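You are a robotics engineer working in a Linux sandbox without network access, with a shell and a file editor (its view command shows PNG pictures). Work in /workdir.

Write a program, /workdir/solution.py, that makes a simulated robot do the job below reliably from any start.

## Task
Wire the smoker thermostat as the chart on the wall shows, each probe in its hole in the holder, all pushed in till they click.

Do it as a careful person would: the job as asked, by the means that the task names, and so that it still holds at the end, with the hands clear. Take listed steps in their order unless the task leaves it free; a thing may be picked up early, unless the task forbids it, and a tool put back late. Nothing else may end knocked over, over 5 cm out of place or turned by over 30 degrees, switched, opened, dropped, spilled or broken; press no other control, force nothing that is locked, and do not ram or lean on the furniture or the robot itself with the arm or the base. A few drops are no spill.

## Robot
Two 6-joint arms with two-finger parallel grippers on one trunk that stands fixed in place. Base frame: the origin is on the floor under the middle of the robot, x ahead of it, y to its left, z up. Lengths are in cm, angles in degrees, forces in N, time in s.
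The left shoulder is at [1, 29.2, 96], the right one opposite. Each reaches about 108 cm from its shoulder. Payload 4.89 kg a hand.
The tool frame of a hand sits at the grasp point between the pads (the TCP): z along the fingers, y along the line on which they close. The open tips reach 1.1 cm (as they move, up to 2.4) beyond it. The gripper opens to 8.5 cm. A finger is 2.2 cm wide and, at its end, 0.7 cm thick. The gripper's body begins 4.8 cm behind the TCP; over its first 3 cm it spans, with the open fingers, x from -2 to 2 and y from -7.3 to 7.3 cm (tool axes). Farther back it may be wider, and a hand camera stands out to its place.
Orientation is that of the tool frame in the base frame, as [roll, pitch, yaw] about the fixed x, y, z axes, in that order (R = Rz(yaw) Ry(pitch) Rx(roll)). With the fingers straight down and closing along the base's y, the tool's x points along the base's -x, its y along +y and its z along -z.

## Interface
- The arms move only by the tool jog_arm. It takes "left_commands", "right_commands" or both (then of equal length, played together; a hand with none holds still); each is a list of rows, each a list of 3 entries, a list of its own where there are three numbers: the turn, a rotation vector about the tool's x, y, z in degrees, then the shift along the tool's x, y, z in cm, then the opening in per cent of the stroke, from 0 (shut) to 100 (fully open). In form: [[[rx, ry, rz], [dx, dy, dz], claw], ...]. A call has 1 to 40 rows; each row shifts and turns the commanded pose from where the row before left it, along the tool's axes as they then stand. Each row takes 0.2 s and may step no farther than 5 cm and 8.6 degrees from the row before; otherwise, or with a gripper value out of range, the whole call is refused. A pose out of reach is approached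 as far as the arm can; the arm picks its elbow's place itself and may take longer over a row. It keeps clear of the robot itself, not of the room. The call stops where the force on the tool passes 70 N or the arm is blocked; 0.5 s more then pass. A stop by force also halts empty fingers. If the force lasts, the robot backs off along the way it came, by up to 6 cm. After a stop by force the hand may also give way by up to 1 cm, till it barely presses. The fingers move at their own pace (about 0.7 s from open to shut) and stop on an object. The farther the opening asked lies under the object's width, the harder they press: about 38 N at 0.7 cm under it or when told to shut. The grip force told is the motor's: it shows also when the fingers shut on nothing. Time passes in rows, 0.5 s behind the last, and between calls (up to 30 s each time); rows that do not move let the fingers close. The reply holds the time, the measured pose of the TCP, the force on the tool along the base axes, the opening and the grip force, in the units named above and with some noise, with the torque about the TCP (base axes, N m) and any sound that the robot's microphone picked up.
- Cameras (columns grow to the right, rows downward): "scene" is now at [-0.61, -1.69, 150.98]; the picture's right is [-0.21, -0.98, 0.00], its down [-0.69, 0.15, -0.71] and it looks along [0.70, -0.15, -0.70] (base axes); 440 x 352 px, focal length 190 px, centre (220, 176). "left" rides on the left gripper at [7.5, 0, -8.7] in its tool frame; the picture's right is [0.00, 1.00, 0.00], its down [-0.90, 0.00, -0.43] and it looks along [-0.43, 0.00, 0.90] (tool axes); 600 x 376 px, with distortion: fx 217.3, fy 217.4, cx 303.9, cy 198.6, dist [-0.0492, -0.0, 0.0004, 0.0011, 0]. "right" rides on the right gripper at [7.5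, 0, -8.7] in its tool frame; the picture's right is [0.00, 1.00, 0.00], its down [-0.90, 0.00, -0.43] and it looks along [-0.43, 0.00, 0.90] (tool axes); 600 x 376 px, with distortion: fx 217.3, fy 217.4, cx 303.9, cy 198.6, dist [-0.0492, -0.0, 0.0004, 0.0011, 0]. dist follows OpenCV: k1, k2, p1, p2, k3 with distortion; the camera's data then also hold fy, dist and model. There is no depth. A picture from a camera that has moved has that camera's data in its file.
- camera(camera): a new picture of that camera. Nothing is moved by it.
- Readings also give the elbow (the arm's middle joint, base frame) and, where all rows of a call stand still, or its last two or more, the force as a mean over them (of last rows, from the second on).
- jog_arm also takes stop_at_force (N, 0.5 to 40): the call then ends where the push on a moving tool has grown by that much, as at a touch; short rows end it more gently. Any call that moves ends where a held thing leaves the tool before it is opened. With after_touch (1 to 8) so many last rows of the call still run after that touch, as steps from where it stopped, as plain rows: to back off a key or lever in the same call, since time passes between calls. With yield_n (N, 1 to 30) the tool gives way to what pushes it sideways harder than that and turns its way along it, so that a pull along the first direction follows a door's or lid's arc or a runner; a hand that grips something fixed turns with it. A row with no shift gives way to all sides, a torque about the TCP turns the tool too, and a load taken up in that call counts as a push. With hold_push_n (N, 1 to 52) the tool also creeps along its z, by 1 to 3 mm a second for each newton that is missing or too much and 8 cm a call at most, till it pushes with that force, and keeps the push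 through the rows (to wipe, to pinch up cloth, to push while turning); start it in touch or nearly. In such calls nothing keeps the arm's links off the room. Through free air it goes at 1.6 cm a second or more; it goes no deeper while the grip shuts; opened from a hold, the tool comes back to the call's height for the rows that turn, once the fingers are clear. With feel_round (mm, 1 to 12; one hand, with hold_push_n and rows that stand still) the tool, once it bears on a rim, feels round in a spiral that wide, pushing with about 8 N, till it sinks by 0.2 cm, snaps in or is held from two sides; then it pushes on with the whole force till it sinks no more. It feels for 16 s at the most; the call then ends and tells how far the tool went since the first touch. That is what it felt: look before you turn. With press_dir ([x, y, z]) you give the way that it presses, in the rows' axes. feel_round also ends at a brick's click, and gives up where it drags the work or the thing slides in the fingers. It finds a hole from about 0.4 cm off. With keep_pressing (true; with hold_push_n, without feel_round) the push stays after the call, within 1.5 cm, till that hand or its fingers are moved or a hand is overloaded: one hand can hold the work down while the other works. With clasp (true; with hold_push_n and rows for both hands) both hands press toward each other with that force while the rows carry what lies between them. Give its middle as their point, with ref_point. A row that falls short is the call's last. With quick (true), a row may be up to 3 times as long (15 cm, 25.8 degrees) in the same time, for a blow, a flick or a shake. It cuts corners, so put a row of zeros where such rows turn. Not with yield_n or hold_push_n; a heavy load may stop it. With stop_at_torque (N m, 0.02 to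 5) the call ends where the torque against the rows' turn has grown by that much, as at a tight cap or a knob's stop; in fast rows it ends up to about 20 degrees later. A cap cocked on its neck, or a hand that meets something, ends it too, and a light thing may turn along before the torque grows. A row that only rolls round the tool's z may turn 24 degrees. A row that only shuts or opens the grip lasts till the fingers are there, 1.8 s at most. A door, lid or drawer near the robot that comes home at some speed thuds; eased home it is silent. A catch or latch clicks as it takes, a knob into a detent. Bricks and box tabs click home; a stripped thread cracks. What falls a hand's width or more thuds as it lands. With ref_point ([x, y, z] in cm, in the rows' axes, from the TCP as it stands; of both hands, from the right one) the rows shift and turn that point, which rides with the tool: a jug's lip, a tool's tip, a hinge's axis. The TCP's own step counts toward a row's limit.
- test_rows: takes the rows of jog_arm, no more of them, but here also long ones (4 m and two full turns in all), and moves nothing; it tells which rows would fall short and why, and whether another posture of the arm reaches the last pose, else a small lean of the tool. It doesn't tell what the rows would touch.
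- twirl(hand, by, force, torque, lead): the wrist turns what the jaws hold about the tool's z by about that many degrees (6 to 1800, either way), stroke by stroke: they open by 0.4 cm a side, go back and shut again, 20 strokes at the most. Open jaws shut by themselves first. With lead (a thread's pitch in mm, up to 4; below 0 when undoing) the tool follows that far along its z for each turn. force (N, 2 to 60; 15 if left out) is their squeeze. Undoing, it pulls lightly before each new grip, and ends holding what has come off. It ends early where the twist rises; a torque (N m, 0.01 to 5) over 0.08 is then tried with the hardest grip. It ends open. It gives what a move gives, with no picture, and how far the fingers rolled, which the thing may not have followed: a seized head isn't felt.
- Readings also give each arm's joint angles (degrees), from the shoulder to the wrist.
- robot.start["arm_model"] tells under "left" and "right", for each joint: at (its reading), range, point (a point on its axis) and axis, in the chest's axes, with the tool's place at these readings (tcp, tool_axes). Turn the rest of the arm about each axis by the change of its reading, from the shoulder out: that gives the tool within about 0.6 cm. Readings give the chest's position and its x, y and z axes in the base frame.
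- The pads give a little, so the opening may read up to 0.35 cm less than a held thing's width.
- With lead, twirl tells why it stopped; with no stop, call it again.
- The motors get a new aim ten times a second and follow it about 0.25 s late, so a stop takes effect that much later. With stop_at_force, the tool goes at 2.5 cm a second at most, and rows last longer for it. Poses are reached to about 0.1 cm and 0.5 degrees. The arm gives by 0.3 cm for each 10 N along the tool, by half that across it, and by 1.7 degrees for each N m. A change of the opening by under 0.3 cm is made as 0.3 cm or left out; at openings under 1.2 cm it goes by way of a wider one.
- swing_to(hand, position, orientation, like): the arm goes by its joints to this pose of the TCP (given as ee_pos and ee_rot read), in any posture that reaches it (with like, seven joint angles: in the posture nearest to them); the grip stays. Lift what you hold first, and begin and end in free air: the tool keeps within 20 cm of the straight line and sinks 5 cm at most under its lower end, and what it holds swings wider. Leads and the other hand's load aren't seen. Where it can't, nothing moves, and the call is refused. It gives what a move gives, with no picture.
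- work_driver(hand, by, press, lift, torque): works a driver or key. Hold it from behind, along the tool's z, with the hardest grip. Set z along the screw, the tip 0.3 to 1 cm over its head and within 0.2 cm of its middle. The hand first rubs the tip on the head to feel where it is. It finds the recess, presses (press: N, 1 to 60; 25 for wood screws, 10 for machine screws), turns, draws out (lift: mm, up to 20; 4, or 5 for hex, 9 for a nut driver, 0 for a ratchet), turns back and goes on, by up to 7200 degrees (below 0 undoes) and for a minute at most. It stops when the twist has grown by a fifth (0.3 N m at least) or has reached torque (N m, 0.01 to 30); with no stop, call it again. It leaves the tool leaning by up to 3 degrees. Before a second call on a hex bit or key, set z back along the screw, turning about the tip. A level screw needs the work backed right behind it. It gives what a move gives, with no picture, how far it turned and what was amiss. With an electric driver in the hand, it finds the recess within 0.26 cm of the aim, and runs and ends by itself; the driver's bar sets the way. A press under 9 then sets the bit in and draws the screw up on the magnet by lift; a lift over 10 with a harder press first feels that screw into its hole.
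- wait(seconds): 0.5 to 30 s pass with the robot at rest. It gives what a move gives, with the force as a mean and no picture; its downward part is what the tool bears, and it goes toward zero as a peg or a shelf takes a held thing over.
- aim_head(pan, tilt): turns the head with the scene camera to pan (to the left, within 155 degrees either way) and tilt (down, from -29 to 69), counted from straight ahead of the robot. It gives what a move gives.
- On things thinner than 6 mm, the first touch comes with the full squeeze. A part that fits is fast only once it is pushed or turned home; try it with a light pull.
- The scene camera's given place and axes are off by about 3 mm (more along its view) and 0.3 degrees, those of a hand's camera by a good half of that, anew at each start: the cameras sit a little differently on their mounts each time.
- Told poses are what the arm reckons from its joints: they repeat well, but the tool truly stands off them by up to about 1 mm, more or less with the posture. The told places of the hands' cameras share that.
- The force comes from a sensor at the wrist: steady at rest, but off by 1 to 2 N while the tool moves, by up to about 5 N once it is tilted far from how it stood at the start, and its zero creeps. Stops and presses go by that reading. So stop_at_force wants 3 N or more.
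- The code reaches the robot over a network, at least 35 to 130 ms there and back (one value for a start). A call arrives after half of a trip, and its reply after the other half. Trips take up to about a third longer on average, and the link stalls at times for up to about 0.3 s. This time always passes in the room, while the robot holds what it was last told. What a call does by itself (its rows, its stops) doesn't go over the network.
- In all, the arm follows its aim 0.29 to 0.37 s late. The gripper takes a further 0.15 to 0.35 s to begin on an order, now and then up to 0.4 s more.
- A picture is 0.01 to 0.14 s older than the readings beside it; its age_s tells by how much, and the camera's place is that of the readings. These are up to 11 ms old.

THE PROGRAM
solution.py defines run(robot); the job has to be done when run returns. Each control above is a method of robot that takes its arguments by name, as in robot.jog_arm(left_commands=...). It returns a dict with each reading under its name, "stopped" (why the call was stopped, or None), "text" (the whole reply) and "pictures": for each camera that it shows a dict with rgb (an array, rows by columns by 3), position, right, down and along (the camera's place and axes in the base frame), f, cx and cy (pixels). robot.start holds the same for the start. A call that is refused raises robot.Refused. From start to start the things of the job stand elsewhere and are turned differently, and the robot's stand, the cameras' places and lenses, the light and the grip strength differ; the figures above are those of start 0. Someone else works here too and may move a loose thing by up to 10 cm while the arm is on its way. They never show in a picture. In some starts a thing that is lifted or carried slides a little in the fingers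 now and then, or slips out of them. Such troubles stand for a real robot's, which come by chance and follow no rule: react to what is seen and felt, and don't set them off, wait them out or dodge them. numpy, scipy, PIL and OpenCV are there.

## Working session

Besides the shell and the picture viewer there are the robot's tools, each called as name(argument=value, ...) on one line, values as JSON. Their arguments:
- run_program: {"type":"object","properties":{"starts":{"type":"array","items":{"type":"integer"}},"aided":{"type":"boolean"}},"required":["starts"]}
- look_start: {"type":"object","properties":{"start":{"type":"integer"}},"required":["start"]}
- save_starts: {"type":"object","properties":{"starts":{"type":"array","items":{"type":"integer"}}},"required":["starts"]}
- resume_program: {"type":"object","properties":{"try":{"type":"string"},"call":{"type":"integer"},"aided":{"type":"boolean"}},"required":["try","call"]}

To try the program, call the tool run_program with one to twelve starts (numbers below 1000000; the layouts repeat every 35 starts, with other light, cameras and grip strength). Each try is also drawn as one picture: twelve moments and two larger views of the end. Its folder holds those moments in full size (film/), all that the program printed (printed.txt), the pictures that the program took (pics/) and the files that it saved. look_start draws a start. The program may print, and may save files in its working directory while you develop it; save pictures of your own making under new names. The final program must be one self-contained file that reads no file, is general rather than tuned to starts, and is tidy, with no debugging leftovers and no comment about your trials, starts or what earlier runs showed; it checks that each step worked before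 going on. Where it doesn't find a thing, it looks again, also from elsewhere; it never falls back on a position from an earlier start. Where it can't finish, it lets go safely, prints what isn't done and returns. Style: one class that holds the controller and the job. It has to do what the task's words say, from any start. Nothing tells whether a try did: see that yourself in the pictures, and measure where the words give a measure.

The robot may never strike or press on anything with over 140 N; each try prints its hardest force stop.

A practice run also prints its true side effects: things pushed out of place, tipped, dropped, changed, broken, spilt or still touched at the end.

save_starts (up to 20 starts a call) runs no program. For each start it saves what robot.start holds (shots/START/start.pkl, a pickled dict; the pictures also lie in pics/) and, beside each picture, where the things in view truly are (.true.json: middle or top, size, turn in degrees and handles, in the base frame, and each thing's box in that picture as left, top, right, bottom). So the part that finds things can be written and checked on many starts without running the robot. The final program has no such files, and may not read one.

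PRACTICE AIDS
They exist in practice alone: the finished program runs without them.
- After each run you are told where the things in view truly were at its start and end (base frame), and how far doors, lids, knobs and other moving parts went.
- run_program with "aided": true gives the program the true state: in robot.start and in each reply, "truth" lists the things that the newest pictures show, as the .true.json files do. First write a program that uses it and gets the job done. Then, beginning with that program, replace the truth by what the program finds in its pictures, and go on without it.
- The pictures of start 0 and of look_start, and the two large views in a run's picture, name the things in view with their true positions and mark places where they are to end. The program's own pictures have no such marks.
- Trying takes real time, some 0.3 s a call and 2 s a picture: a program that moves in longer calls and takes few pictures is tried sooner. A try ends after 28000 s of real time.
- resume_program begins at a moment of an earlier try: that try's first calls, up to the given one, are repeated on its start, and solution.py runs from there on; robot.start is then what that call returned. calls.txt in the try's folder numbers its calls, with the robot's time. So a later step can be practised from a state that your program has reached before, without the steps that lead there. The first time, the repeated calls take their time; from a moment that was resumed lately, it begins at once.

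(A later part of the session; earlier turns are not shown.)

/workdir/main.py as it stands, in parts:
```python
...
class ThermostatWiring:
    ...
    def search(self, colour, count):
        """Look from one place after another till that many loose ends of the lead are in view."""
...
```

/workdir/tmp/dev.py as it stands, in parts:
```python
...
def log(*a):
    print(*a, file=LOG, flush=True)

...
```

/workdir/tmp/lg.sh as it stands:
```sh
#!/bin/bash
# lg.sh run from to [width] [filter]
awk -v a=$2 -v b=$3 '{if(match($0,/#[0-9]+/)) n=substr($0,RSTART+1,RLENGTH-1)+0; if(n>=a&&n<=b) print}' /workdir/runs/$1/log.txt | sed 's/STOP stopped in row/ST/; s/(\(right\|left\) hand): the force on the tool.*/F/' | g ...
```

run_program(starts=[18,1,3,6,10,13,14,19,20,22,30,31], aided=true)

```text
start 18: the program ran to its end; ended at 1985 s after 754 calls; force stops 0; side effects: none; picture: runs/021_start18/film.png
truly, at the start (base frame, cm): black lead middle [67.2, 11.1, 74.3]; black plug middle [77.0, 11.9, 74.7], turned -101.0 degrees; black plug middle [76.1, 6.8, 74.7], turned -101.0 degrees; white lead middle [65.8, -3.6, 74.3]; white plug middle [74.9, -0.5, 74.7], turned -85.0 degrees; white plug middle [75.6, -5.5, 74.7], turned -88.0 degrees; red lead middle [60.6, -9.6, 74.4]; red plug middle [70.9, -10.3, 74.7], turned -107.0 degrees; red probe middle [69.8, -15.5, 74.7], turned -108.0 degrees; blue lead middle [61.4, -25.0, 74.4]; blue plug middle [70.7, -20.6, 74.7], turned -78.0 degrees; blue probe middle [72.1, -25.6, 74.7], turned -80.0 degrees; yellow lead middle [57.3, -33.2, 74.3]; yellow plug middle [67.2, -31.4, 74.8], turned -98.0 degrees; yellow probe middle [67.7, -36.8, 74.7], turned -92.0 degrees; drip pan middle [48.2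, 35.2, 76.1], turned 0.0 degrees
truly, at the end (base frame, cm): black lead middle [71.9, 4.9, 75.7]; black plug middle [81.5, 12.0, 79.0], turned -89.0 degrees; black plug middle [79.6, -6.1, 74.7], turned -127.0 degrees; white lead middle [72.5, -4.2, 76.3]; white plug middle [81.5, 1.8, 79.0], turned -90.0 degrees; white plug middle [81.4, -10.3, 78.9], turned -87.0 degrees; red lead middle [67.0, -17.3, 76.1]; red plug middle [81.6, -14.0, 79.0], turned -90.0 degrees; red probe middle [64.3, -20.3, 75.1], turned 104.0 degrees; blue lead middle [75.1, -26.1, 77.0]; blue plug middle [81.7, -17.8, 79.0], turned -90.0 degrees; blue probe middle [83.4, -36.4, 79.0], turned -90.0 degrees; yellow lead middle [67.7, -28.1, 74.9]; yellow plug middle [66.5, -23.9, 74.9], turned -74.0 degrees; drip pan middle [48.2, 35.2, 76.1], turned 0.0 degrees; cooking grate middle [65.3, 38.2, 75.9], turned -90.0 degrees
blue lead: clicked into HOLDER C
blue lead: clicked into FLAT
red lead: clicked into PIT
white lead: clicked into BLOWER
white lead: clicked into FAN
black lead: clicked into BATTERY
stopped: dev limit
not done: red lead in HOLDER B, yellow lead in POINT, yellow lead in HOLDER A, black lead in POWER
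calls 754 pics 130 clock 1985.1

start 1: the program ran to its end; ended at 721 s after 314 calls; force stops 0; side effects: none; picture: runs/021_start1/film.png
truly, at the start (base frame, cm): black lead middle [66.9, 18.8, 74.3]; black plug middle [76.0, 15.1, 74.7], turned -127.0 degrees; black plug middle [72.9, 11.0, 74.7], turned -127.0 degrees; white lead middle [68.8, -2.9, 74.4]; white plug middle [76.8, 2.5, 74.7], turned -70.0 degrees; white plug middle [78.7, -2.3, 74.7], turned -70.0 degrees; red lead middle [67.0, -6.4, 74.3]; red probe middle [74.7, -13.8, 74.7], turned -120.0 degrees; blue lead middle [66.8, -24.9, 74.3]; blue plug middle [77.0, -23.0, 74.7], turned -93.0 degrees; blue probe middle [77.0, -28.2, 74.7], turned -93.0 degrees; yellow lead middle [71.3, -41.3, 74.3]; yellow plug middle [81.3, -39.0, 74.7], turned -91.0 degrees; yellow probe middle [81.6, -44.2, 74.7], turned -91.0 degrees; drip pan middle [53.2, 35.2, 76.1], turned 0.0 degrees
truly, at the end (base frame, cm): black lead middle [77.9, 2.7, 76.9]; black plug middle [86.5, 12.0, 79.0], turned -90.0 degrees; white lead middle [78.7, -7.6, 77.1]; white plug middle [86.5, 1.8, 79.0], turned -90.0 degrees; red lead middle [78.7, -22.1, 76.8]; red probe middle [88.5, -32.2, 79.0], turned -90.0 degrees; blue lead middle [78.7, -27.2, 76.5]; blue probe middle [88.5, -36.4, 79.0], turned -90.0 degrees; yellow lead middle [77.6, -25.0, 77.2]; yellow probe middle [88.5, -28.0, 79.0], turned -90.0 degrees; drip pan middle [53.2, 35.2, 76.1], turned 0.0 degrees; cooking grate middle [70.3, 38.2, 75.9], turned -90.0 degrees; heat baffle middle [57.3, 55.2, 77.2], turned 0.0 degrees; peppered brisket piece middle [50.1, 55.5, 76.0], turned 0.0 degrees
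blue lead: clicked into FLAT
blue lead: clicked into HOLDER C
red lead: clicked into HOLDER B
red lead: clicked into PIT
yellow lead: clicked into POINT
yellow lead: clicked into HOLDER A
white lead: clicked into FAN
white lead: clicked into BLOWER
black lead: clicked into POWER
black lead: clicked into BATTERY
all five leads are wired
calls 314 pics 64 clock 721.4

start 3: the program ran to its end; ended at 677 s after 313 calls; force stops 0; side effects: none; picture: runs/021_start3/film.png
truly, at the start (base frame, cm): black lead middle [61.6, 12.9, 74.1]; black plug middle [71.4, 12.9, 74.7], turned -105.0 degrees; black plug middle [70.1, 8.0, 74.7], turned -105.0 degrees; white lead middle [69.0, -3.1, 74.4]; white plug middle [77.6, 2.1, 74.7], turned -74.0 degrees; white plug middle [78.7, -3.1, 74.7], turned -79.0 degrees; red lead middle [71.2, -8.0, 74.3]; red plug middle [81.5, -7.5, 74.7], turned -101.0 degrees; red probe middle [80.8, -12.6, 74.7], turned -101.0 degrees; blue lead middle [70.2, -28.4, 74.3]; blue plug middle [78.3, -22.0, 74.7], turned -65.0 degrees; blue probe middle [80.7, -26.5, 74.7], turned -65.0 degrees; yellow lead middle [66.4, -34.1, 74.4]; yellow plug middle [76.6, -33.1, 74.7], turned -99.0 degrees; yellow probe middle [76.3, -38.3, 74.7], turned -97.0 degrees; drip pan middle [53.2, 35.2, 76.1], turned 0.0 degrees
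truly, at the end (base frame, cm): black lead middle [77.9, 2.7, 76.9]; black plug middle [86.5, 12.0, 79.0], turned -90.0 degrees; white lead middle [77.4, -4.2, 76.6]; white plug middle [86.5, 1.8, 79.0], turned -90.0 degrees; red lead middle [78.5, -23.6, 76.8]; red probe middle [88.5, -32.2, 79.0], turned -90.0 degrees; blue lead middle [78.6, -27.2, 76.7]; blue probe middle [88.5, -36.4, 79.0], turned -90.0 degrees; yellow lead middle [77.6, -25.2, 77.0]; yellow probe middle [88.5, -28.0, 79.0], turned -90.0 degrees; drip pan middle [53.2, 35.2, 76.1], turned 0.0 degrees; cooking grate middle [70.3, 38.2, 75.9], turned -90.0 degrees; heat baffle middle [57.3, 55.2, 77.2], turned 0.0 degrees; peppered brisket piece middle [50.1, 55.5, 76.0], turned 0.0 degrees
blue lead: clicked into FLAT
blue lead: clicked into HOLDER C
red lead: clicked into HOLDER B
red lead: clicked into PIT
yellow lead: clicked into POINT
yellow lead: clicked into HOLDER A
white lead: clicked into FAN
white lead: clicked into BLOWER
black lead: clicked into POWER
black lead: clicked into BATTERY
all five leads are wired
calls 313 pics 66 clock 676.8

start 6: the program ran to its end; ended at 1168 s after 475 calls; force stops 0; side effects: none; picture: runs/021_start6/film.png
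truly, at the start (base frame, cm): black lead middle [67.9, 9.2, 74.4]; black plug middle [77.7, 9.5, 74.7], turned -104.0 degrees; black plug middle [76.7, 4.6, 74.7], turned -107.0 degrees; white lead middle [73.4, 4.0, 74.3]; white plug middle [83.2, 4.6, 74.7], turned -102.0 degrees; white plug middle [82.2, -0.5, 74.7], turned -102.0 degrees; red lead middle [67.1, -19.0, 74.3]; red plug middle [74.9, -12.2, 74.7], turned -63.0 degrees; red probe middle [77.6, -16.7, 74.7], turned -63.0 degrees; blue lead middle [71.1, -31.4, 74.3]; blue plug middle [77.9, -23.6, 74.7], turned -55.0 degrees; blue probe middle [81.1, -27.6, 74.7], turned -55.0 degrees; yellow lead middle [69.0, -39.4, 74.4]; yellow plug middle [78.8, -36.7, 74.7], turned -91.0 degrees; yellow probe middle [79.6, -41.9, 74.7], turned -87.0 degrees
truly, at the end (base frame, cm): black lead middle [78.1, -2.0, 76.6]; black plug middle [86.5, 7.0, 79.0], turned -90.0 degrees; white lead middle [77.5, -9.1, 76.3]; white plug middle [86.5, -3.2, 79.0], turned -90.0 degrees; red lead middle [78.6, -28.5, 76.8]; red probe middle [88.5, -37.2, 79.0], turned -90.0 degrees; blue lead middle [79.0, -31.4, 76.4]; yellow lead middle [77.6, -30.2, 76.9]; yellow plug middle [86.7, -26.6, 79.0], turned -90.0 degrees; yellow probe middle [88.5, -33.0, 79.0], turned -90.0 degrees; drip pan middle [53.2, 30.2, 76.1], turned 0.0 degrees; peppered brisket piece middle [50.1, 50.5, 76.0], turned 0.0 degrees; heat baffle middle [57.3, 50.2, 77.2], turned 0.0 degrees; cooking grate middle [70.3, 33.2, 75.9], turned -90.0 degrees
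blue lead: clicked into FLAT
blue lead: clicked into HOLDER C
red lead: clicked into HOLDER B
red lead: clicked into PIT
yellow lead: clicked into POINT
yellow lead: clicked into HOLDER A
white lead: clicked into FAN
white lead: clicked into BLOWER
black lead: clicked into BATTERY
black lead: clicked into POWER
all five leads are wired
calls 475 pics 86 clock 1167.6

start 10: the program ran to its end; ended at 702 s after 326 calls; force stops 0; side effects: none; picture: runs/021_start10/film.png
truly, at the start (base frame, cm): black lead middle [61.0, 8.6, 74.3]; black plug middle [68.9, 14.4, 74.7], turned -69.0 degrees; black plug middle [70.8, 9.5, 74.7], turned -69.0 degrees; white lead middle [56.6, -5.4, 74.3]; white plug middle [65.5, -1.1, 74.7], turned -80.0 degrees; white plug middle [66.4, -6.2, 74.7], turned -80.0 degrees; red lead middle [59.8, -17.3, 74.3]; red plug middle [68.3, -11.5, 74.7], turned -69.0 degrees; red probe middle [70.5, -16.2, 74.7], turned -69.0 degrees; blue lead middle [61.6, -22.3, 74.4]; blue plug middle [71.8, -23.6, 74.7], turned -111.0 degrees; blue probe middle [70.2, -28.6, 74.7], turned -111.0 degrees; yellow lead middle [60.3, -38.6, 74.3]; yellow plug middle [70.7, -38.8, 74.7], turned -105.0 degrees; yellow probe middle [69.7, -43.8, 74.7], turned -105.0 degrees; chimney cap middle [74.7, 28.5, 76.6], turned -90.0 degrees
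truly, at the end (base frame, cm): black lead middle [67.9, 2.7, 76.9]; black plug middle [76.5, 12.0, 79.0], turned -90.0 degrees; black plug middle [76.5, -6.4, 79.0], turned -90.0 degrees; white lead middle [67.5, -4.1, 76.4]; white plug middle [76.5, 1.8, 79.0], turned -90.0 degrees; white plug middle [76.5, -10.2, 79.0], turned -90.0 degrees; red lead middle [69.4, -24.2, 76.1]; red plug middle [76.7, -14.0, 79.0], turned -90.0 degrees; red probe middle [78.5, -32.2, 79.0], turned -90.0 degrees; blue lead middle [68.8, -27.5, 76.4]; blue plug middle [76.7, -17.8, 79.0], turned -90.0 degrees; blue probe middle [78.5, -36.4, 79.0], turned -90.0 degrees; yellow lead middle [68.9, -27.3, 78.9]; yellow plug middle [76.7, -21.6, 79.0], turned -90.0 degrees; yellow probe middle [78.5, -28.0, 79.0], turned -89.0 degrees; drip pan middle [43.2, 35.2, 76.1], turned 0.0 degrees
blue lead: clicked into HOLDER C
blue lead: clicked into FLAT
red lead: clicked into HOLDER B
red lead: clicked into PIT
yellow lead: clicked into POINT
yellow lead: clicked into HOLDER A
white lead: clicked into BLOWER
white lead: clicked into FAN
black lead: clicked into POWER
black lead: clicked into BATTERY
all five leads are wired
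calls 326 pics 64 clock 701.7

start 13: the program ran to its end; ended at 669 s after 317 calls; force stops 0; side effects: none; picture: runs/021_start13/film.png
truly, at the start (base frame, cm): black lead middle [70.7, 14.5, 74.3]; black plug middle [79.7, 18.5, 74.7], turned -82.0 degrees; black plug middle [80.4, 13.3, 74.7], turned -82.0 degrees; white lead middle [68.6, -0.7, 74.4]; white plug middle [78.3, 0.8, 74.7], turned -96.0 degrees; white plug middle [77.7, -4.4, 74.7], turned -98.0 degrees; red lead middle [70.3, -7.7, 74.3]; red plug middle [80.4, -9.8, 74.7], turned -115.0 degrees; red probe middle [78.5, -14.6, 74.7], turned -115.0 degrees; blue lead middle [64.5, -22.8, 74.3]; blue plug middle [74.6, -20.9, 74.7], turned -93.0 degrees; blue probe middle [74.6, -26.1, 74.7], turned -93.0 degrees; yellow lead middle [68.0, -37.7, 74.3]; yellow plug middle [76.9, -32.6, 74.7], turned -74.0 degrees; yellow probe middle [78.7, -37.5, 74.7], turned -74.0 degrees; drip pan middle [53.2, 35.2, 76.1], turned 0.0 degrees
truly, at the end (base frame, cm): black lead middle [78.0, 2.7, 76.8]; black plug middle [86.5, 12.0, 79.0], turned -90.0 degrees; white lead middle [77.5, -4.1, 76.4]; white plug middle [86.5, 1.8, 79.0], turned -90.0 degrees; red lead middle [78.5, -23.6, 76.8]; red probe middle [88.5, -32.2, 79.0], turned -90.0 degrees; blue lead middle [78.6, -27.2, 76.7]; blue probe middle [88.5, -36.4, 79.0], turned -90.0 degrees; yellow lead middle [77.6, -25.2, 77.0]; yellow probe middle [88.5, -28.0, 79.0], turned -90.0 degrees; drip pan middle [53.2, 35.2, 76.1], turned 0.0 degrees; cooking grate middle [70.3, 38.2, 75.9], turned -90.0 degrees; heat baffle middle [57.3, 55.2, 77.2], turned 0.0 degrees; peppered brisket piece middle [50.1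, 55.5, 76.0], turned 0.0 degrees
blue lead: clicked into FLAT
blue lead: clicked into HOLDER C
red lead: clicked into HOLDER B
red lead: clicked into PIT
yellow lead: clicked into POINT
yellow lead: clicked into HOLDER A
white lead: clicked into BLOWER
white lead: clicked into FAN
black lead: clicked into POWER
black lead: clicked into BATTERY
all five leads are wired
calls 317 pics 66 clock 669.0

start 14: the program ran to its end; ended at 748 s after 339 calls; force stops 0; side effects: none; picture: runs/021_start14/film.png
truly, at the start (base frame, cm): black lead middle [68.4, 10.0, 74.3]; black plug middle [75.5, 16.8, 74.7], turned -61.0 degrees; black plug middle [78.0, 12.3, 74.7], turned -61.0 degrees; white lead middle [69.7, -3.0, 74.3]; white plug middle [77.0, 3.6, 74.7], turned -63.0 degrees; white plug middle [79.3, -1.0, 74.7], turned -63.0 degrees; red lead middle [68.2, -18.5, 74.3]; red plug middle [75.5, -11.1, 74.7], turned -58.0 degrees; red probe middle [78.5, -15.3, 74.7], turned -58.0 degrees; blue lead middle [65.1, -24.8, 74.4]; blue plug middle [75.1, -22.4, 74.7], turned -91.0 degrees; blue probe middle [75.5, -27.6, 74.7], turned -88.0 degrees; yellow lead middle [68.4, -35.4, 74.3]; yellow plug middle [78.6, -37.3, 74.7], turned -114.0 degrees; yellow probe middle [76.7, -42.1, 74.7], turned -114.0 degrees; drip pan middle [53.2, 35.2, 76.1], turned 0.0 degrees
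truly, at the end (base frame, cm): black lead middle [77.9, 2.7, 76.9]; black plug middle [86.5, 12.0, 79.0], turned -90.0 degrees; white lead middle [77.4, -4.2, 76.6]; white plug middle [86.5, 1.8, 79.0], turned -90.0 degrees; red lead middle [78.6, -23.5, 76.8]; red probe middle [88.5, -32.2, 79.0], turned -90.0 degrees; blue lead middle [78.7, -27.1, 76.6]; blue probe middle [88.5, -36.4, 79.0], turned -90.0 degrees; yellow lead middle [77.6, -25.2, 77.0]; yellow probe middle [88.5, -28.0, 79.0], turned -90.0 degrees; drip pan middle [53.2, 35.2, 76.1], turned 0.0 degrees; cooking grate middle [70.3, 38.2, 75.9], turned -90.0 degrees; heat baffle middle [57.3, 55.2, 77.2], turned 0.0 degrees; peppered brisket piece middle [50.1, 55.5, 76.0], turned 0.0 degrees
blue lead: clicked into FLAT
blue lead: clicked into HOLDER C
red lead: clicked into HOLDER B
red lead: clicked into PIT
yellow lead: clicked into POINT
yellow lead: clicked into HOLDER A
white lead: clicked into FAN
white lead: clicked into BLOWER
black lead: clicked into POWER
black lead: clicked into BATTERY
all five leads are wired
calls 339 pics 74 clock 748.2

start 19: the program ran to its end; ended at 583 s after 284 calls; force stops 0; side effects: none; picture: runs/021_start19/film.png
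truly, at the start (base frame, cm): black lead middle [67.2, 9.2, 74.3]; black plug middle [76.9, 10.6, 74.7], turned -97.0 degrees; black plug middle [76.3, 5.5, 74.7], turned -97.0 degrees; white lead middle [61.4, -10.4, 74.3]; white plug middle [68.7, -3.8, 74.7], turned -64.0 degrees; white plug middle [71.0, -8.5, 74.7], turned -64.0 degrees; red lead middle [62.6, -20.7, 74.4]; red plug middle [71.4, -15.3, 74.7], turned -73.0 degrees; red probe middle [73.3, -20.2, 74.7], turned -73.0 degrees; blue lead middle [66.5, -25.5, 74.3]; blue plug middle [76.6, -27.7, 74.7], turned -116.0 degrees; blue probe middle [74.6, -32.5, 74.7], turned -116.0 degrees; yellow lead middle [65.4, -48.4, 74.3]; yellow plug middle [74.5, -43.6, 74.7], turned -76.0 degrees; yellow probe middle [76.1, -48.6, 74.7], turned -76.0 degrees; drip pan middle [48.2, 30.2, 76.1], turned 0.0 degrees
truly, at the end (base frame, cm): black lead middle [73.0, -2.3, 76.7]; black plug middle [81.5, 7.0, 79.0], turned -90.0 degrees; white lead middle [72.5, -9.2, 76.4]; white plug middle [81.5, -3.2, 78.9], turned -90.0 degrees; red lead middle [73.5, -28.5, 76.9]; red probe middle [83.5, -37.2, 79.0], turned -90.0 degrees; blue lead middle [73.6, -32.2, 76.7]; yellow lead middle [72.6, -30.0, 77.1]; yellow plug middle [81.7, -26.6, 79.0], turned -90.0 degrees; yellow probe middle [83.5, -33.0, 79.0], turned -90.0 degrees; drip pan middle [48.2, 30.2, 76.1], turned 0.0 degrees; heat baffle middle [52.3, 50.2, 77.2], turned 0.0 degrees; cooking grate middle [65.3, 33.2, 75.9], turned -90.0 degrees; peppered brisket piece middle [45.1, 50.5, 76.0], turned 0.0 degrees; lid thermometer middle [79.7, 30.2, 76.7], turned -90.0 degrees; chimney cap middle [79.7, 23.5, 76.6], turned -90.0 degrees
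blue lead: clicked into FLAT
blue lead: clicked into HOLDER C
red lead: clicked into HOLDER B
red lead: clicked into PIT
yellow lead: clicked into POINT
yellow lead: clicked into HOLDER A
white lead: clicked into FAN
white lead: clicked into BLOWER
black lead: clicked into POWER
black lead: clicked into BATTERY
all five leads are wired
calls 284 pics 59 clock 583.3

start 20: the program ran to its end; ended at 689 s after 314 calls; force stops 0; side effects: none; picture: runs/021_start20/film.png
truly, at the start (base frame, cm): black lead middle [66.8, 13.7, 74.3]; black plug middle [76.3, 16.2, 74.7], turned -91.0 degrees; black plug middle [76.3, 11.0, 74.7], turned -91.0 degrees; white lead middle [59.2, 3.1, 74.2]; white plug middle [68.9, 1.7, 74.7], turned -113.0 degrees; white plug middle [66.9, -3.1, 74.7], turned -113.0 degrees; red lead middle [63.4, -14.6, 74.5]; red plug middle [71.5, -8.2, 74.7], turned -65.0 degrees; red probe middle [74.0, -12.8, 74.7], turned -66.0 degrees; blue lead middle [63.9, -19.6, 74.3]; blue plug middle [74.3, -19.5, 74.7], turned -103.0 degrees; blue probe middle [73.4, -24.6, 74.7], turned -103.0 degrees; yellow lead middle [64.0, -34.9, 74.3]; yellow plug middle [74.1, -37.4, 74.7], turned -118.0 degrees; yellow probe middle [71.9, -42.1, 74.7], turned -118.0 degrees; drip pan middle [48.2, 35.2, 76.1], turned 0.0 degrees
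truly, at the end (base frame, cm): black lead middle [72.9, 2.7, 76.9]; black plug middle [81.5, 12.0, 79.0], turned -90.0 degrees; black plug middle [81.5, -6.4, 79.0], turned -90.0 degrees; white lead middle [72.4, -4.0, 76.4]; white plug middle [81.5, 1.8, 79.0], turned -90.0 degrees; white plug middle [81.4, -10.1, 78.9], turned -92.0 degrees; red lead middle [73.5, -23.6, 76.8]; red plug middle [81.7, -14.0, 79.0], turned -90.0 degrees; red probe middle [83.5, -32.2, 79.0], turned -90.0 degrees; blue lead middle [73.6, -27.2, 76.6]; blue plug middle [81.7, -17.8, 79.0], turned -90.0 degrees; blue probe middle [83.5, -36.4, 79.0], turned -90.0 degrees; yellow lead middle [72.6, -25.2, 77.0]; yellow plug middle [81.7, -21.6, 79.0], turned -90.0 degrees; yellow probe middle [83.5, -28.0, 79.0], turned -90.0 degrees; drip pan middle [48.2, 35.2, 76.1], turned 0.0 degrees
blue lead: clicked into FLAT
blue lead: clicked into HOLDER C
red lead: clicked into HOLDER B
red lead: clicked into PIT
yellow lead: clicked into POINT
yellow lead: clicked into HOLDER A
white lead: clicked into FAN
white lead: clicked into BLOWER
black lead: clicked into POWER
black lead: clicked into BATTERY
all five leads are wired
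calls 314 pics 66 clock 689.2

start 22: the program ran to its end; ended at 677 s after 311 calls; force stops 0; side effects: none; picture: runs/021_start22/film.png
truly, at the start (base frame, cm): black lead middle [63.2, 8.2, 74.2]; black plug middle [71.0, 14.2, 74.7], turned -68.0 degrees; black plug middle [72.9, 9.5, 74.7], turned -68.0 degrees; white lead middle [72.4, -6.4, 74.3]; white plug middle [80.8, -1.4, 74.7], turned -74.0 degrees; red lead middle [67.8, -13.3, 74.4]; red plug middle [77.7, -10.2, 74.7], turned -86.0 degrees; red probe middle [78.2, -15.3, 74.7], turned -86.0 degrees; blue lead middle [71.4, -29.7, 74.3]; blue plug middle [79.5, -23.2, 74.7], turned -65.0 degrees; blue probe middle [81.9, -27.8, 74.7], turned -65.0 degrees; yellow lead middle [71.7, -41.1, 74.3]; yellow plug middle [81.5, -37.6, 74.7], turned -84.0 degrees; yellow probe middle [82.3, -42.7, 74.7], turned -84.0 degrees; drip pan middle [53.2, 35.2, 76.1], turned 0.0 degrees
truly, at the end (base frame, cm): black lead middle [77.9, 2.7, 76.8]; black plug middle [86.5, 12.0, 79.0], turned -90.0 degrees; white lead middle [77.4, -4.2, 76.6]; white plug middle [86.5, 1.8, 79.0], turned -90.0 degrees; red lead middle [78.6, -23.5, 76.9]; red probe middle [88.5, -32.2, 79.0], turned -90.0 degrees; blue lead middle [78.6, -27.2, 76.7]; blue probe middle [88.5, -36.4, 79.0], turned -90.0 degrees; yellow lead middle [77.6, -25.2, 77.0]; yellow probe middle [88.5, -28.0, 79.0], turned -90.0 degrees; drip pan middle [53.2, 35.2, 76.1], turned 0.0 degrees; cooking grate middle [70.3, 38.2, 75.9], turned -90.0 degrees; heat baffle middle [57.3, 55.2, 77.2], turned 0.0 degrees; peppered brisket piece middle [50.1, 55.5, 76.0], turned 0.0 degrees
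blue lead: clicked into FLAT
blue lead: clicked into HOLDER C
red lead: clicked into HOLDER B
red lead: clicked into PIT
yellow lead: clicked into POINT
yellow lead: clicked into HOLDER A
white lead: clicked into FAN
white lead: clicked into BLOWER
black lead: clicked into POWER
black lead: clicked into BATTERY
all five leads are wired
calls 311 pics 66 clock 677.0

start 30: the program ran to its end; ended at 711 s after 311 calls; force stops 0; side effects: none; picture: runs/021_start30/film.png
truly, at the start (base frame, cm): black lead middle [67.3, 6.1, 74.4]; black plug middle [74.8, 13.1, 74.7], turned -63.0 degrees; black plug middle [76.6, 8.2, 74.7], turned -64.0 degrees; white lead middle [73.4, 1.8, 74.3]; white plug middle [83.2, 2.9, 74.7], turned -99.0 degrees; white plug middle [82.3, -2.2, 74.7], turned -99.0 degrees; red lead middle [69.7, -9.0, 74.3]; red plug middle [79.7, -6.6, 74.7], turned -90.0 degrees; red probe middle [80.0, -11.7, 74.7], turned -90.0 degrees; blue lead middle [69.5, -22.3, 74.3]; blue plug middle [79.9, -22.0, 74.7], turned -102.0 degrees; blue probe middle [79.1, -27.1, 74.7], turned -102.0 degrees; yellow lead middle [65.7, -36.3, 74.3]; yellow plug middle [75.0, -31.8, 74.7], turned -78.0 degrees; yellow probe middle [76.3, -36.8, 74.7], turned -78.0 degrees; drip pan middle [53.2, 35.2, 76.1], turned 0.0 degrees
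truly, at the end (base frame, cm): black lead middle [77.9, 2.7, 76.9]; black plug middle [86.5, 12.0, 79.0], turned -90.0 degrees; white lead middle [77.4, -4.2, 76.5]; white plug middle [86.5, 1.8, 79.0], turned -90.0 degrees; red lead middle [78.6, -23.5, 76.8]; red probe middle [88.5, -32.2, 79.0], turned -90.0 degrees; blue lead middle [78.6, -27.2, 76.7]; blue probe middle [88.5, -36.4, 79.0], turned -90.0 degrees; yellow lead middle [77.7, -25.2, 76.9]; yellow probe middle [88.5, -28.0, 79.0], turned -90.0 degrees; drip pan middle [53.2, 35.2, 76.1], turned 0.0 degrees; cooking grate middle [70.3, 38.2, 75.9], turned -90.0 degrees; heat baffle middle [57.3, 55.2, 77.2], turned 0.0 degrees; peppered brisket piece middle [50.1, 55.5, 76.0], turned 0.0 degrees
blue lead: clicked into FLAT
blue lead: clicked into HOLDER C
red lead: clicked into HOLDER B
red lead: clicked into PIT
yellow lead: clicked into POINT
yellow lead: clicked into HOLDER A
white lead: clicked into FAN
white lead: clicked into BLOWER
black lead: clicked into POWER
black lead: clicked into BATTERY
all five leads are wired
calls 311 pics 66 clock 711.2

start 31: the program ran to its end; ended at 717 s after 328 calls; force stops 0; side effects: none; picture: runs/021_start31/film.png
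truly, at the start (base frame, cm): black lead middle [69.5, 16.7, 74.3]; black plug middle [79.3, 18.0, 74.7], turned -98.0 degrees; black plug middle [78.6, 12.9, 74.7], turned -98.0 degrees; white lead middle [66.3, -2.7, 74.3]; white plug middle [73.5, 4.0, 74.7], turned -63.0 degrees; white plug middle [75.9, -0.6, 74.7], turned -63.0 degrees; red lead middle [62.2, -12.5, 74.3]; red plug middle [71.2, -7.5, 74.7], turned -75.0 degrees; red probe middle [72.9, -12.4, 74.7], turned -75.0 degrees; blue lead middle [63.0, -27.4, 74.3]; blue plug middle [73.0, -24.9, 74.7], turned -89.0 degrees; blue probe middle [73.4, -30.0, 74.7], turned -89.0 degrees; yellow lead middle [63.1, -38.7, 74.3]; yellow plug middle [72.4, -34.2, 74.7], turned -78.0 degrees; yellow probe middle [73.8, -39.2, 74.7], turned -78.0 degrees
truly, at the end (base frame, cm): black lead middle [73.0, 2.3, 76.9]; black plug middle [81.4, 12.0, 79.1], turned -88.0 degrees; black plug middle [81.5, -6.4, 79.0], turned -90.0 degrees; white lead middle [72.5, -4.2, 76.4]; white plug middle [81.5, 1.8, 79.0], turned -90.0 degrees; white plug middle [81.5, -10.2, 79.0], turned -90.0 degrees; red lead middle [73.5, -23.6, 76.9]; red plug middle [81.7, -14.0, 79.0], turned -90.0 degrees; red probe middle [83.5, -32.2, 79.0], turned -90.0 degrees; blue lead middle [73.6, -27.5, 76.8]; blue plug middle [81.7, -17.8, 79.0], turned -90.0 degrees; blue probe middle [83.5, -36.4, 79.0], turned -90.0 degrees; yellow lead middle [72.6, -25.2, 77.0]; yellow plug middle [81.7, -21.6, 79.0], turned -90.0 degrees; yellow probe middle [83.5, -28.0, 79.0], turned -90.0 degrees; drip pan middle [48.2, 35.2, 76.1], turned 0.0 degrees
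blue lead: clicked into HOLDER C
blue lead: clicked into FLAT
red lead: clicked into HOLDER B
red lead: clicked into PIT
yellow lead: clicked into POINT
yellow lead: clicked into HOLDER A
white lead: clicked into FAN
white lead: clicked into BLOWER
black lead: clicked into POWER
black lead: clicked into BATTERY
all five leads are wired
calls 328 pics 70 clock 716.9
```

```bash
cd /workdir; cp main.py tmp/main_v5.py; python3 tmp/sum.py 021; python3 - <<'E'
import glob,re,collections
import numpy as np
D=collections.defaultdict(list)
for d in sorted(glob.glob('/workdir/runs/021*')):
    col=None
    for l in open(d+'/log.txt'):
        if l.startswith('< approach') and 'grip[' in l: col=re.search(r'grip\[\w+ (\w+)',l)[1]; beh='behind0.0' not in l
        if l.startswith('  shares') and not beh:
            s=eval(l[9:]); own=s.pop(col); D[col].append((own,max(s.values())))
for k,v in D.items(): v=np.array(v); print(k,len(v),np.sort(v[:,0])[:5],np.median(v[:,0]),np.sort(v[:,1])[-5:])
E
```

```text
021_start1 | room | blu FLA(h-3) C(h-47) | red feel#92 feel#93 feel#94 B(h-32)FAIL#96 put#96 B(h-25) PIT(h53 e2.5) | yel POI(h1) A(h-79 s-15) | whi FAN(h68) BLO(h74) | bla POW(h-37) BAT(h65) | insp == ['all five leads are wired', 'calls 314 pics 64 clock 721.4']
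021_start10 | room | blu C(h-22) FLA(h15) | red B(h62 e2.5) feel#123 snag#124 PIT(h78) | yel POI(h-14) feel#174 feel#175 snag#176 again#179 A(h-68)FAIL#187 put#187 A(h-152 s15) | whi BLO(h11) FAN(h-37) | bla POW(h20) BAT(h62) | insp == ['all five leads are wired', 'calls 326 pics 64 clock 701.7']
021_start13 | room put#32 put#50 | blu FLA(h-2) C(h-56) | red B(h-27) PIT(h49 s-15) | yel POI(h-10) A(h-63) | whi BLO(h-5) FAN(h-28) | bla POW(h8) BAT(h70) | insp == ['all five leads are wired', 'calls 317 pics 66 clock 669.0']
021_start14 | room put#32 put#50 | blu FLA(h-1) C(h-49) | red B(h30) PIT(h79) | yel POI(h-10) A(h-64) | whi PICK#217 PICK#231 FAN(h25) BLO(h51) | bla POW(h28) BAT(h78) | insp == ['all five leads are wired', 'calls 339 pics 74 clock 748.2']
021_start18 | room put#32 put#51 | blu feel#77 snag#78 again#83 C(h67) feel#113 snag#114 FLA(h67) | red feel#139 feel#140 again#144 B(h-20)FAIL#163 feel#187 feel#189 snag#190 feel#191 snag#192 B(h87)FAIL#194 put#194 PIT(h20) put#238 feel#265 feel#266 feel#267 again#272 B(h1)FAIL#292 feel#315 feel#316 snag#317 feel#317 B(h-5 s-15)FAIL#319 put#319 snag#341 B(h-37 e4.5)x0FAIL#341 put#341 snag#343 snag#363 B(h-12 c)x0FAIL#363 put#363 snag#365 snag#387 B(h-9 e3.0 c)x0FAIL#387 put#387 snag#406 SLIP#406 B(h-12)x0FAIL#406 put#406 snag#408 snag#431 B(h33 e2.5)x0FAIL#431 put#431 | yel drag#449 snag#474 POI(h-53 e4.5)x0FAIL#474 put#474 snag#476 put#493 snag#494 SLIP#494 snag#521 POI(h-32 e2.5)x1FAIL#522 put#522 feel#549 snag#550 feel#550 feel#551 snag#552 POI(h5)FAIL#553 put#553 feel#583 feel#584 feel#585 A(h-76 e4.5)FAIL#587 put#587 feel#614 feel#615 feel#616 A(h7)FAIL#618 put#618 feel#644 snag#645 feel#645 snag#646 feel#646 snag#647 POI(h7)FAIL#648 put#648 | whi feel#674 BLO(h6) FAN(h-15) | bla feel#726 BAT(h-10) == ['not done: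 red lead in HOLDER B, yellow lead in POINT, yellow lead in HOLDER A, black lead in POWER', 'calls 754 pics 130 clock 1985.1']
021_start19 | room | blu FLA(h-26) C(h-31) | red B(h1) PIT(h76) | yel POI(h15) feel#167 snag#168 A(h-64) | whi FAN(h25) BLO(h59) | bla POW(h-8) BAT(h42 s-15) | insp == ['all five leads are wired', 'calls 284 pics 59 clock 583.3']
021_start20 | room put#32 put#50 | blu FLA(h-12) C(h-30) | red B(h19) PIT(h80) | yel POI(h-10) A(h-64) | whi feel#225 FAN(h-24) feel#251 snag#252 BLO(h52) | bla POW(h-0) BAT(h60) | insp == ['all five leads are wired', 'calls 314 pics 66 clock 689.2']
021_start22 | room put#32 put#50 | blu FLA(h26) C(h-23) | red B(h2) PIT(h73) | yel POI(h-10) A(h-62) | whi FAN(h14) BLO(h22) | bla POW(h21) BAT(h84) | insp == ['all five leads are wired', 'calls 311 pics 66 clock 677.0']
021_start3 | room put#32 put#50 | blu FLA(h26) C(h-22) | red B(h-12) PIT(h66) | yel POI(h-9) A(h-64) | whi FAN(h12) BLO(h45) | bla POW(h-15) feel#300 snag#301 BAT(h77) | insp == ['all five leads are wired', 'calls 313 pics 66 clock 676.8']
021_start30 | room put#32 put#50 | blu FLA(h-12) C(h-34) | red B(h-1) PIT(h72) | yel POI(h-9) A(h-63) | whi FAN(h-10) BLO(h27) | bla POW(h29) BAT(h70) | insp == ['all five leads are wired', 'calls 311 pics 66 clock 711.2']
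021_start31 | room put#32 put#50 | blu C(h-1) FLA(h47) | red B(h14) PIT(h81) | yel POI(h-10) A(h-64) | whi FAN(h27) BLO(h47) | bla POW(h-8) put#289 feel#315 snag#316 BAT(h42) | insp == ['all five leads are wired', 'calls 328 pics 70 clock 716.9']
021_start6 | room put#32 put#50 | blu feel#76 feel#77 snag#78 again#83 C(h33)FAIL#102 feel#125 feel#126 feel#127 C(h6)FAIL#129 put#129 feel#155 feel#156 feel#157 again#162 C(h-0)FAIL#181 FLA(h56 e2.5) feel#232 feel#233 feel#234 C(h-28)FAIL#236 put#236 feel#262 snag#263 C(h-28) | red B(h26) PIT(h85) | yel POI(h3 s15) A(h-64) | whi FAN(h-13) BLO(h28) | bla BAT(h4) POW(h-42) | insp == ['all five leads are wired', 'calls 475 pics 86 clock 1167.6']
blue 28 [0.42 0.62 0.62 0.68 0.72] 0.885 [0.43 0.44 0.66 0.69 0.73]
red 34 [0.25 0.38 0.56 0.59 0.75] 0.885 [0.01 0.01 0.07 0.5  0.59]
yellow 48 [0.2  0.32 0.36 0.44 0.51] 0.945 [0.06 0.09 0.34 0.43 0.58]
white 26 [0.06 0.08 0.09 0.09 0.11] 0.38 [0.63 0.68 0.68 0.72 0.78]
black 25 [0.92 0.98 0.98 0.99 0.99] 1.0 [0.01 0.01 0.02 0.04 0.08]
```

```bash
cd /workdir && tmp/lg.sh 021_start18 70 165 200 'look v\|found\|plan\|search'; echo; tmp/lg.sh 021_start6 70 86 200 'look v\|found\|plan\|search'
```

```text
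   . #70 t145 r n3 g6.0 p[-12.05 -13.51  11.01] h67 F[-0.8 -0.3  0.5] op1.40  
   . #71 t149 r n17 g6.0 p[ -9.58 -22.55  10.99] h0 F[-0.1  0.2  0.6] op1.40  
   . #72 t151 r n2 g6.0 p[ -8.15 -22.52   8.24] h0 F[-0.4 -0.3  0.5] op1.40  
  inhand HOLDER C off [0.4  0.03 0.01] h 0.0 tilt 90
   . #74 t154 r n18 g9.0 p[ -7.65 -22.49   8.18] h0 F[-1.7 -0.3  0.3] op1.40 ST 8 F
   . #75 t154 r n1 g30.0 p[ -8.16 -22.52   8.22] h0 F[-0.1 -0.2  0.9] op1.40  
   . #76 t156 r n1 g6.0 p[ -8.23 -22.53   7.07] h-0 F[ 0.  -0.5  1. ] op1.40  
   . #77 t158 r n18 g9.0 p[ -7.65 -22.49   7.07] h-0 F[-0.5 -0.2  0.5] op1.40 ST 8 F
> seat #77 grip[right blue->HOLDER C at [-11.79 -13.     0.68] h0 skew-67 t15 en0.0 covFalse flip0 behind0.0 op3.0 direct1 cost0.0] -7.098087458026573
> feel_round #77 right 9.0
   . #78 t176 r n2 g- p[ -6.34 -22.04   6.67] h-1 F[-1.3 -0.5  0.8] op1.40 ST 2 (right hand): it sank and bears again, or is held from two sides; the commanded pose is now the measured one 
< feel_round #78 None
   . #79 t177 r n8 g15.0 p[ -6.3  -22.04   6.64] h-1 F[-0.7 -0.8  0.9] op1.40 ST 4 F
   . #80 t184 r n33 g30.0 p[ -1.66 -22.18   6.68] h-1 F[-9.8 -1.8  3.7] op1.36  
   . #81 t186 r n3 g- p[ -1.61 -22.18   6.67] h-1 F[-15.9  -1.9   5. ] op1.36  
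   . #82 t187 r n3 g- p[ -1.59 -22.19   6.68] h-1 F[-25.1  -1.5   7.1] op1.36  
   . #83 t188 r n1 g- p[ -1.61 -22.18   6.67] h-1 F[-6.4 -3.   3.6] op1.36  
< push_home #83 False
< seat #83 False
> press_again #83 right HOLDER C 14.899999999999999
   . #84 t190 r n1 g- p[ -1.62 -22.2    6.67] h-1 F[-0.8 -0.7  0.9] op2.44  
   . #85 t194 r n4 g6.0 p[ -3.54 -22.14  15.33] h-1 F[-0.2  0.   0.4] op2.44  
   . #86 t195 r n1 g- p[ -4.11 -22.47  15.4 ] h-0 F[ 0.2 -0.1  0.8] op2.44  
   . #87 t197 r n1 g5.0 p[ -4.09 -22.46  12.74] h-0 F[-0.3 -0.2  1.2] op2.44  
   . #88 t200 r n15 g5.0 p[ -2.55 -22.47   6.93] h-0 F[-0.5 -0.1  1.1] op2.44  
   . #89 t202 r n1 g- p[ -2.54 -22.25   6.92] h-0 F[-0.3  4.4  1.7] op1.40  
   . #90 t205 r n17 g30.0 p[ -1.59 -22.25   6.96] h0 F[-3.3  1.9  2.7] op1.40 ST 15 F
< push_home #90 True
< press_again #90 True
< insert #90 True
   . #91 t207 r n1 g- p[ -1.6  -22.5    6.97] h-0 F[-3.2 -1.   0.5] op2.48  
   . #92 t211 r n3 g6.0 p[ -3.66 -22.4   15.42] h-0 F[-0.2  0.   0.5] op2.48  
   . #93 t213 r n5 g- p[-12.11 -13.26  20.83] h-0 F[-0.2 -0.2  0.4] op2.48  
   . #95 t216 r n4 g- p[-4.77 -7.91 19.84] h0 F[-0.3 -0.5  0.2] op2.48  
   . #97 t218 r n1 g- p[-4.78 -7.92 19.85] h0 F[-0.3 -0.6  0.2] op3.00  
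   . #98 t220 r n10 g- p[-13.31  -8.63  15.45] h67 F[-0.4 -0.2  1.3] op3.00  
   . #99 t223 r n2 g5.0 p[-13.27  -8.61   9.65] h67 F[-0.9 -0.4  1.4] op3.00  
< approach #100 grip[right blue->FLAT at [-12.97  -8.16   0.68] h67 skew0 t15 en0.0 covFalse flip0 behind0.0 op3.0 direct1 cost0.0]
   . #101 t225 r n1 g5.0 p[-13.18  -8.7    8.13] h67 F[-0.5  0.   1.2] op3.00  
   . #102 t227 r n2 g5.0 p[-13.19  -8.69   4.33] h67 F[-0.6 -0.3  1.5] op3.00  
   . #103 t230 r n7 g5.0 p[-13.16  -8.7    2.69] h67 F[-0.5 -0.4  1.2] op3.00  
   . #104 t231 r n1 g- p[-13.16  -8.7    2.7 ] h67 F[-0.8 -0.3  1.2] op1.40  
  shares {'red': 0.0, 'blue': 0.92, 'yellow': 0.0, 'white': 0.0, 'black': 0.1}
< pick #105 True
> insert #105 grip[right blue->FLAT at [-12.97  -8.16   0.68] h67 skew0 t15 en0.0 covFalse flip0 behind0.0 op3.0 direct1 cost0.0]
   . #106 t235 r n3 g6.0 p[-13.19  -8.7   11.02] h67 F[-0.6 -0.2  0.6] op1.40  
   . #107 t239 r n17 g6.0 p[-6.01 -3.8  11.06] h0 F[-0.1 -0.1  0.7] op1.40  
   . #108 t242 r n2 g6.0 p[-4.6  -3.78  8.2 ] h0 F[-0.2 -0.4  1.1] op1.40  
  inhand FLAT off [ 0.38 -0.02  0.02] h 0.0 tilt 89
   . #110 t244 r n18 g9.0 p[-4.01 -3.81  8.11] h0 F[-1.9  0.1  0.6] op1.40 ST 9 F
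   . #111 t245 r n1 g30.0 p[-4.53 -3.82  8.16] h0 F[-0.6  0.   0.9] op1.40  
   . #112 t246 r n1 g6.0 p[-4.58 -3.8   7.08] h-0 F[-0.5  0.   0.8] op1.40  
   . #113 t248 r n18 g9.0 p[-3.87 -3.71  7.06] h0 F[-0.6  0.2  0.6] op1.40 ST 8 F
> seat #113 grip[right blue->FLAT at [-12.97  -8.16   0.68] h0 skew-67 t15 en0.0 covFalse flip0 behind0.0 op3.0 direct1 cost0.0] -3.4511517950995394
> feel_round #113 right 9.0
   . #114 t252 r n2 g- p[-3.05 -3.73  7.05] h0 F[-1.6  0.   1. ] op1.40 ST 2 (right hand): it sank and bears again, or is held from two sides; the commanded pose is now the measured one 
< feel_round #114 None
   . #115 t256 r n12 g30.0 p[-2.21 -3.72  6.93] h0 F[-28.5  -2.3   1.4] op1.40  snap
   . #116 t256 r n1 g- p[-2.24 -3.73  6.89] h0 F[-5.7  0.5 -3. ] op1.40  
< push_home #116 True
< seat #116 True
< insert #116 True
   . #117 t258 r n1 g- p[-2.24 -3.73  6.9 ] h0 F[-0.8  0.1  0.9] op2.48  
< wire #117 None
> wire #117 red
   . #118 t262 r n3 g6.0 p[-4.12 -3.7  15.65] h0 F[-0.4 -0.3  0.5] op2.48  
   . #119 t264 r n4 g- p[-12.03  -9.13  21.03] h-0 F[-0.3  0.2  0.1] op2.48  
   . #121 t267 r n4 g- p[-7.09 -0.79 20.05] h-0 F[-0.1  0.1  0.2] op2.48  
   . #123 t269 r n1 g- p[-7.11 -0.81 20.06] h-0 F[-0.5 -0.2  0.1] op2.96  
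   . #124 t271 r n4 g- p[-15.94  -0.64  15.57] h-20 F[-0.3  0.   1.1] op2.96  
   . #125 t274 r n2 g5.0 p[-15.91  -0.64   9.67] h-20 F[-0.5  0.2  0.9] op2.96  
< approach #126 grip[right red->HOLDER B at [-15.49  -0.72   0.68] h-20 skew0 t15 en0.0 covFalse flip0 behind0.0 op3.0 direct1 cost0.0]
   . #127 t276 r n1 g5.0 p[-16.01  -0.51   8.24] h-20 F[-0.2 -0.2  1. ] op2.96  
   . #128 t278 r n2 g5.0 p[-16.01  -0.52   4.26] h-20 F[-0.4  0.1  0.8] op2.96  
   . #129 t280 r n7 g5.0 p[-15.97  -0.49   2.68] h-20 F[-0.5  0.   0.6] op2.96  
   . #130 t282 r n1 g- p[-15.97  -0.5    2.67] h-20 F[-0.5  0.1  0.7] op1.40  
  shares {'red': 1.0, 'blue': 0.0, 'yellow': 0.0, 'white': 0.0, 'black': 0.0}
< pick #131 True
> insert #131 grip[right red->HOLDER B at [-15.49  -0.72   0.68] h-20 skew0 t15 en0.0 covFalse flip0 behind0.0 op3.0 direct1 cost0.0]
   . #132 t286 r n3 g6.0 p[-16.    -0.51  10.99] h-20 F[-0.3 -0.1  0. ] op1.40  
   . #133 t294 r n7 g6.0 p[ -9.61 -18.16  11.02] h-0 F[-0.6  0.1  0.4] op1.40  
   . #134 t296 r n2 g6.0 p[ -8.15 -18.17   8.16] h-0 F[-0.1  0.   0.8] op1.40  
  inhand HOLDER B off [ 0.25 -0.01  0.03] h 0.0 tilt 90
   . #136 t299 r n18 g9.0 p[ -7.38 -18.14   8.11] h-0 F[-1.5 -0.1  0.6] op1.40 ST 10 F
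   . #137 t300 r n1 g30.0 p[ -8.12 -18.13   8.19] h-0 F[-0.1  0.1  0.6] op1.40  
   . #138 t301 r n1 g6.0 p[ -8.13 -18.15   7.04] h0 F[-1.  0.  1.] op1.40  
   . #139 t304 r n18 g9.0 p[ -7.35 -18.17   6.94] h0 F[-0.5  0.   0.8] op1.40 ST 10 F
> seat #139 grip[right red->HOLDER B at [-15.49  -0.72   0.68] h-0 skew20 t15 en0.0 covFalse flip0 behind0.0 op3.0 direct1 cost0.0] -6.864518783367969
> feel_round #139 right 9.0
   . #140 t321 r n2 g- p[ -7.   -18.61   6.69] h0 F[-9.4  0.7  1. ] op1.36  
< feel_round #140 None
> feel_round #140 right 12.0
   . #141 t344 r n2 g- p[ -1.91 -19.3    7.6 ] h-4 F[-9.7  0.3  1.3] op1.36  
< feel_round #141 None
   . #142 t346 r n4 g30.0 p[ -1.87 -19.31   7.63] h-4 F[-24.8  -1.4   4.8] op1.36  
   . #143 t347 r n3 g- p[ -1.85 -19.3    7.66] h-4 F[-34.2  -1.4   5.7] op1.36  
   . #144 t348 r n1 g- p[ -1.9  -19.3    7.63] h-4 F[-4.6 -0.2  2. ] op1.36  
< push_home #144 False
< seat #144 False
> press_again #144 right HOLDER B 15.199942129728132
   . #145 t350 r n1 g- p[ -1.95 -19.3    7.58] h-4 F[-1.6 -0.6  1.2] op2.48  
   . #146 t354 r n3 g6.0 p[ -3.8  -19.36  15.43] h-4 F[-0.1  0.   1.3] op2.48  
   . #147 t355 r n2 g- p[ -4.09 -18.1   15.5 ] h-0 F[-0.1 -0.2  1. ] op2.48  
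   . #148 t357 r n1 g5.0 p[ -4.12 -18.1   12.85] h-0 F[-0.7  0.2  1.2] op2.48  
   . #149 t361 r n16 g5.0 p[ -2.57 -18.16   7.03] h-1 F[-2.   0.   3.1] op2.48  
   . #150 t362 r n1 g- p[ -2.51 -18.14   7.  ] h-0 F[-1.9 -0.2  3.2] op0.00  
   . #151 t364 r n1 g- p[ -2.55 -18.14   7.03] h-0 F[-1.9  0.   2.1] op2.48  
   . #152 t368 r n3 g6.0 p[ -4.42 -18.17  15.44] h-0 F[-0.6  0.1  1. ] op2.48  
   . #153 t369 r n1 g- p[ -5.92 -18.19  15.42] h0 F[-0.3 -0.1  0.9] op2.48  
   . #154 t370 r n1 g5.0 p[ -5.95 -18.13  12.78] h0 F[-0.7  0.1  0.9] op2.48  
   . #155 t374 r n15 g5.0 p[ -4.39 -18.12   7.  ] h0 F[-0.5 -0.1  1.5] op2.48  
   . #156 t376 r n1 g- p[ -4.33 -18.16   7.02] h0 F[-0.9 -0.1  1.4] op0.00  
   . #157 t377 r n1 g- p[ -4.33 -18.16   7.03] h0 F[-0.9  0.1  1.4] op2.48  
   . #158 t382 r n3 g6.0 p[ -4.42 -18.14  15.51] h0 F[-0.5 -0.2  0.9] op2.48  
   . #159 t383 r n2 g- p[ -7.77 -18.15  15.51] h0 F[-0.3  0.   1. ] op2.48  
   . #160 t384 r n1 g5.0 p[ -7.67 -18.14  12.78] h0 F[-0.4  0.2  1.1] op2.48  
   . #161 t388 r n15 g5.0 p[ -6.11 -18.14   7.03] h0 F[-0.5 -0.2  0.9] op2.48  
   . #162 t390 r n1 g- p[ -6.12 -18.14   7.03] h0 F[-0.5  0.   1.1] op0.00  
< press_again #162 False
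   . #163 t392 r n2 g30.0 p[ -9.36 -18.11   7.03] h0 F[-0.4  0.1  0.9] op0.00  
< insert #163 False
   . #164 t393 r n1 g- p[ -9.37 -18.11   7.04] h0 F[-0.4  0.2  0.9] op3.00  
   . #165 t397 r n3 g6.0 p[ -9.38 -18.07  15.46] h0 F[-0.5  0.2  0.6] op3.00  

   . #70 t146 r n9 g6.0 p[ -9.61 -22.54  11.02] h-0 F[-0.7  0.8 -0.2] op1.40  
   . #71 t148 r n2 g6.0 p[ -8.2  -22.44   8.22] h0 F[-0.3  0.2 -0.1] op1.40  
  inhand HOLDER C off [ 0.39  0.01 -0.12] h 0.0 tilt 87
   . #73 t150 r n18 g9.0 p[ -7.52 -22.43   8.23] h0 F[-2.6  0.2 -1.3] op1.40 ST 9 F
   . #74 t151 r n1 g30.0 p[ -8.16 -22.44   8.21] h0 F[-0.4  0.6 -1.1] op1.40  
   . #75 t153 r n1 g6.0 p[ -8.12 -22.55   6.98] h-0 F[-0.3  0.7 -0.7] op1.40  
   . #76 t155 r n18 g9.0 p[ -7.51 -22.5    6.93] h-0 F[-0.9  0.5 -0.7] op1.40 ST 8 F
> seat #76 grip[right blue->HOLDER C at [ -8.77 -10.15   0.68] h-0 skew-33 t15 en0.0 covFalse flip0 behind0.0 op3.0 direct1 cost0.0] -6.978902336283927
> feel_round #76 right 9.0
   . #77 t172 r n2 g- p[ -7.31 -22.07   7.4 ] h0 F[-9.4  1.3 -1.5] op1.36  
< feel_round #77 None
> feel_round #77 right 12.0
   . #78 t188 r n2 g- p[ -6.37 -21.78   8.24] h-0 F[-0.9  0.7 -1. ] op1.36 ST 2 (right hand): it sank and bears again, or is held from two sides; the commanded pose is now the measured one 
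< feel_round #78 None
   . #79 t190 r n9 g15.0 p[ -4.   -21.78   8.27] h-0 F[-2.9  0.7  0.5] op1.36  
   . #80 t195 r n18 g30.0 p[ -1.5  -21.77   8.84] h-0 F[-12.1   0.8  12. ] op1.36  
   . #81 t196 r n3 g- p[ -1.48 -21.77   8.85] h-0 F[-22.6  -0.1  13.9] op1.36  
   . #82 t197 r n3 g- p[ -1.47 -21.77   8.86] h-0 F[-31.6   0.8  15.5] op1.36  
   . #83 t198 r n1 g- p[ -1.5  -21.77   8.83] h-0 F[-6.1  1.2 10.4] op1.36  
< push_home #83 False
< seat #83 False
> press_again #83 right HOLDER C 15.100012931990262
   . #84 t200 r n1 g- p[ -1.51 -21.78   8.75] h-0 F[-0.6  0.3 -0.5] op2.44  
   . #85 t203 r n3 g6.0 p[ -3.58 -21.8   14.81] h-0 F[ 0.2 -0.4 -1.4] op2.44  
   . #86 t204 r n1 g- p[ -4.1  -22.49  15.47] h-0 F[ 0.1  0.3 -1.1] op2.44  
```

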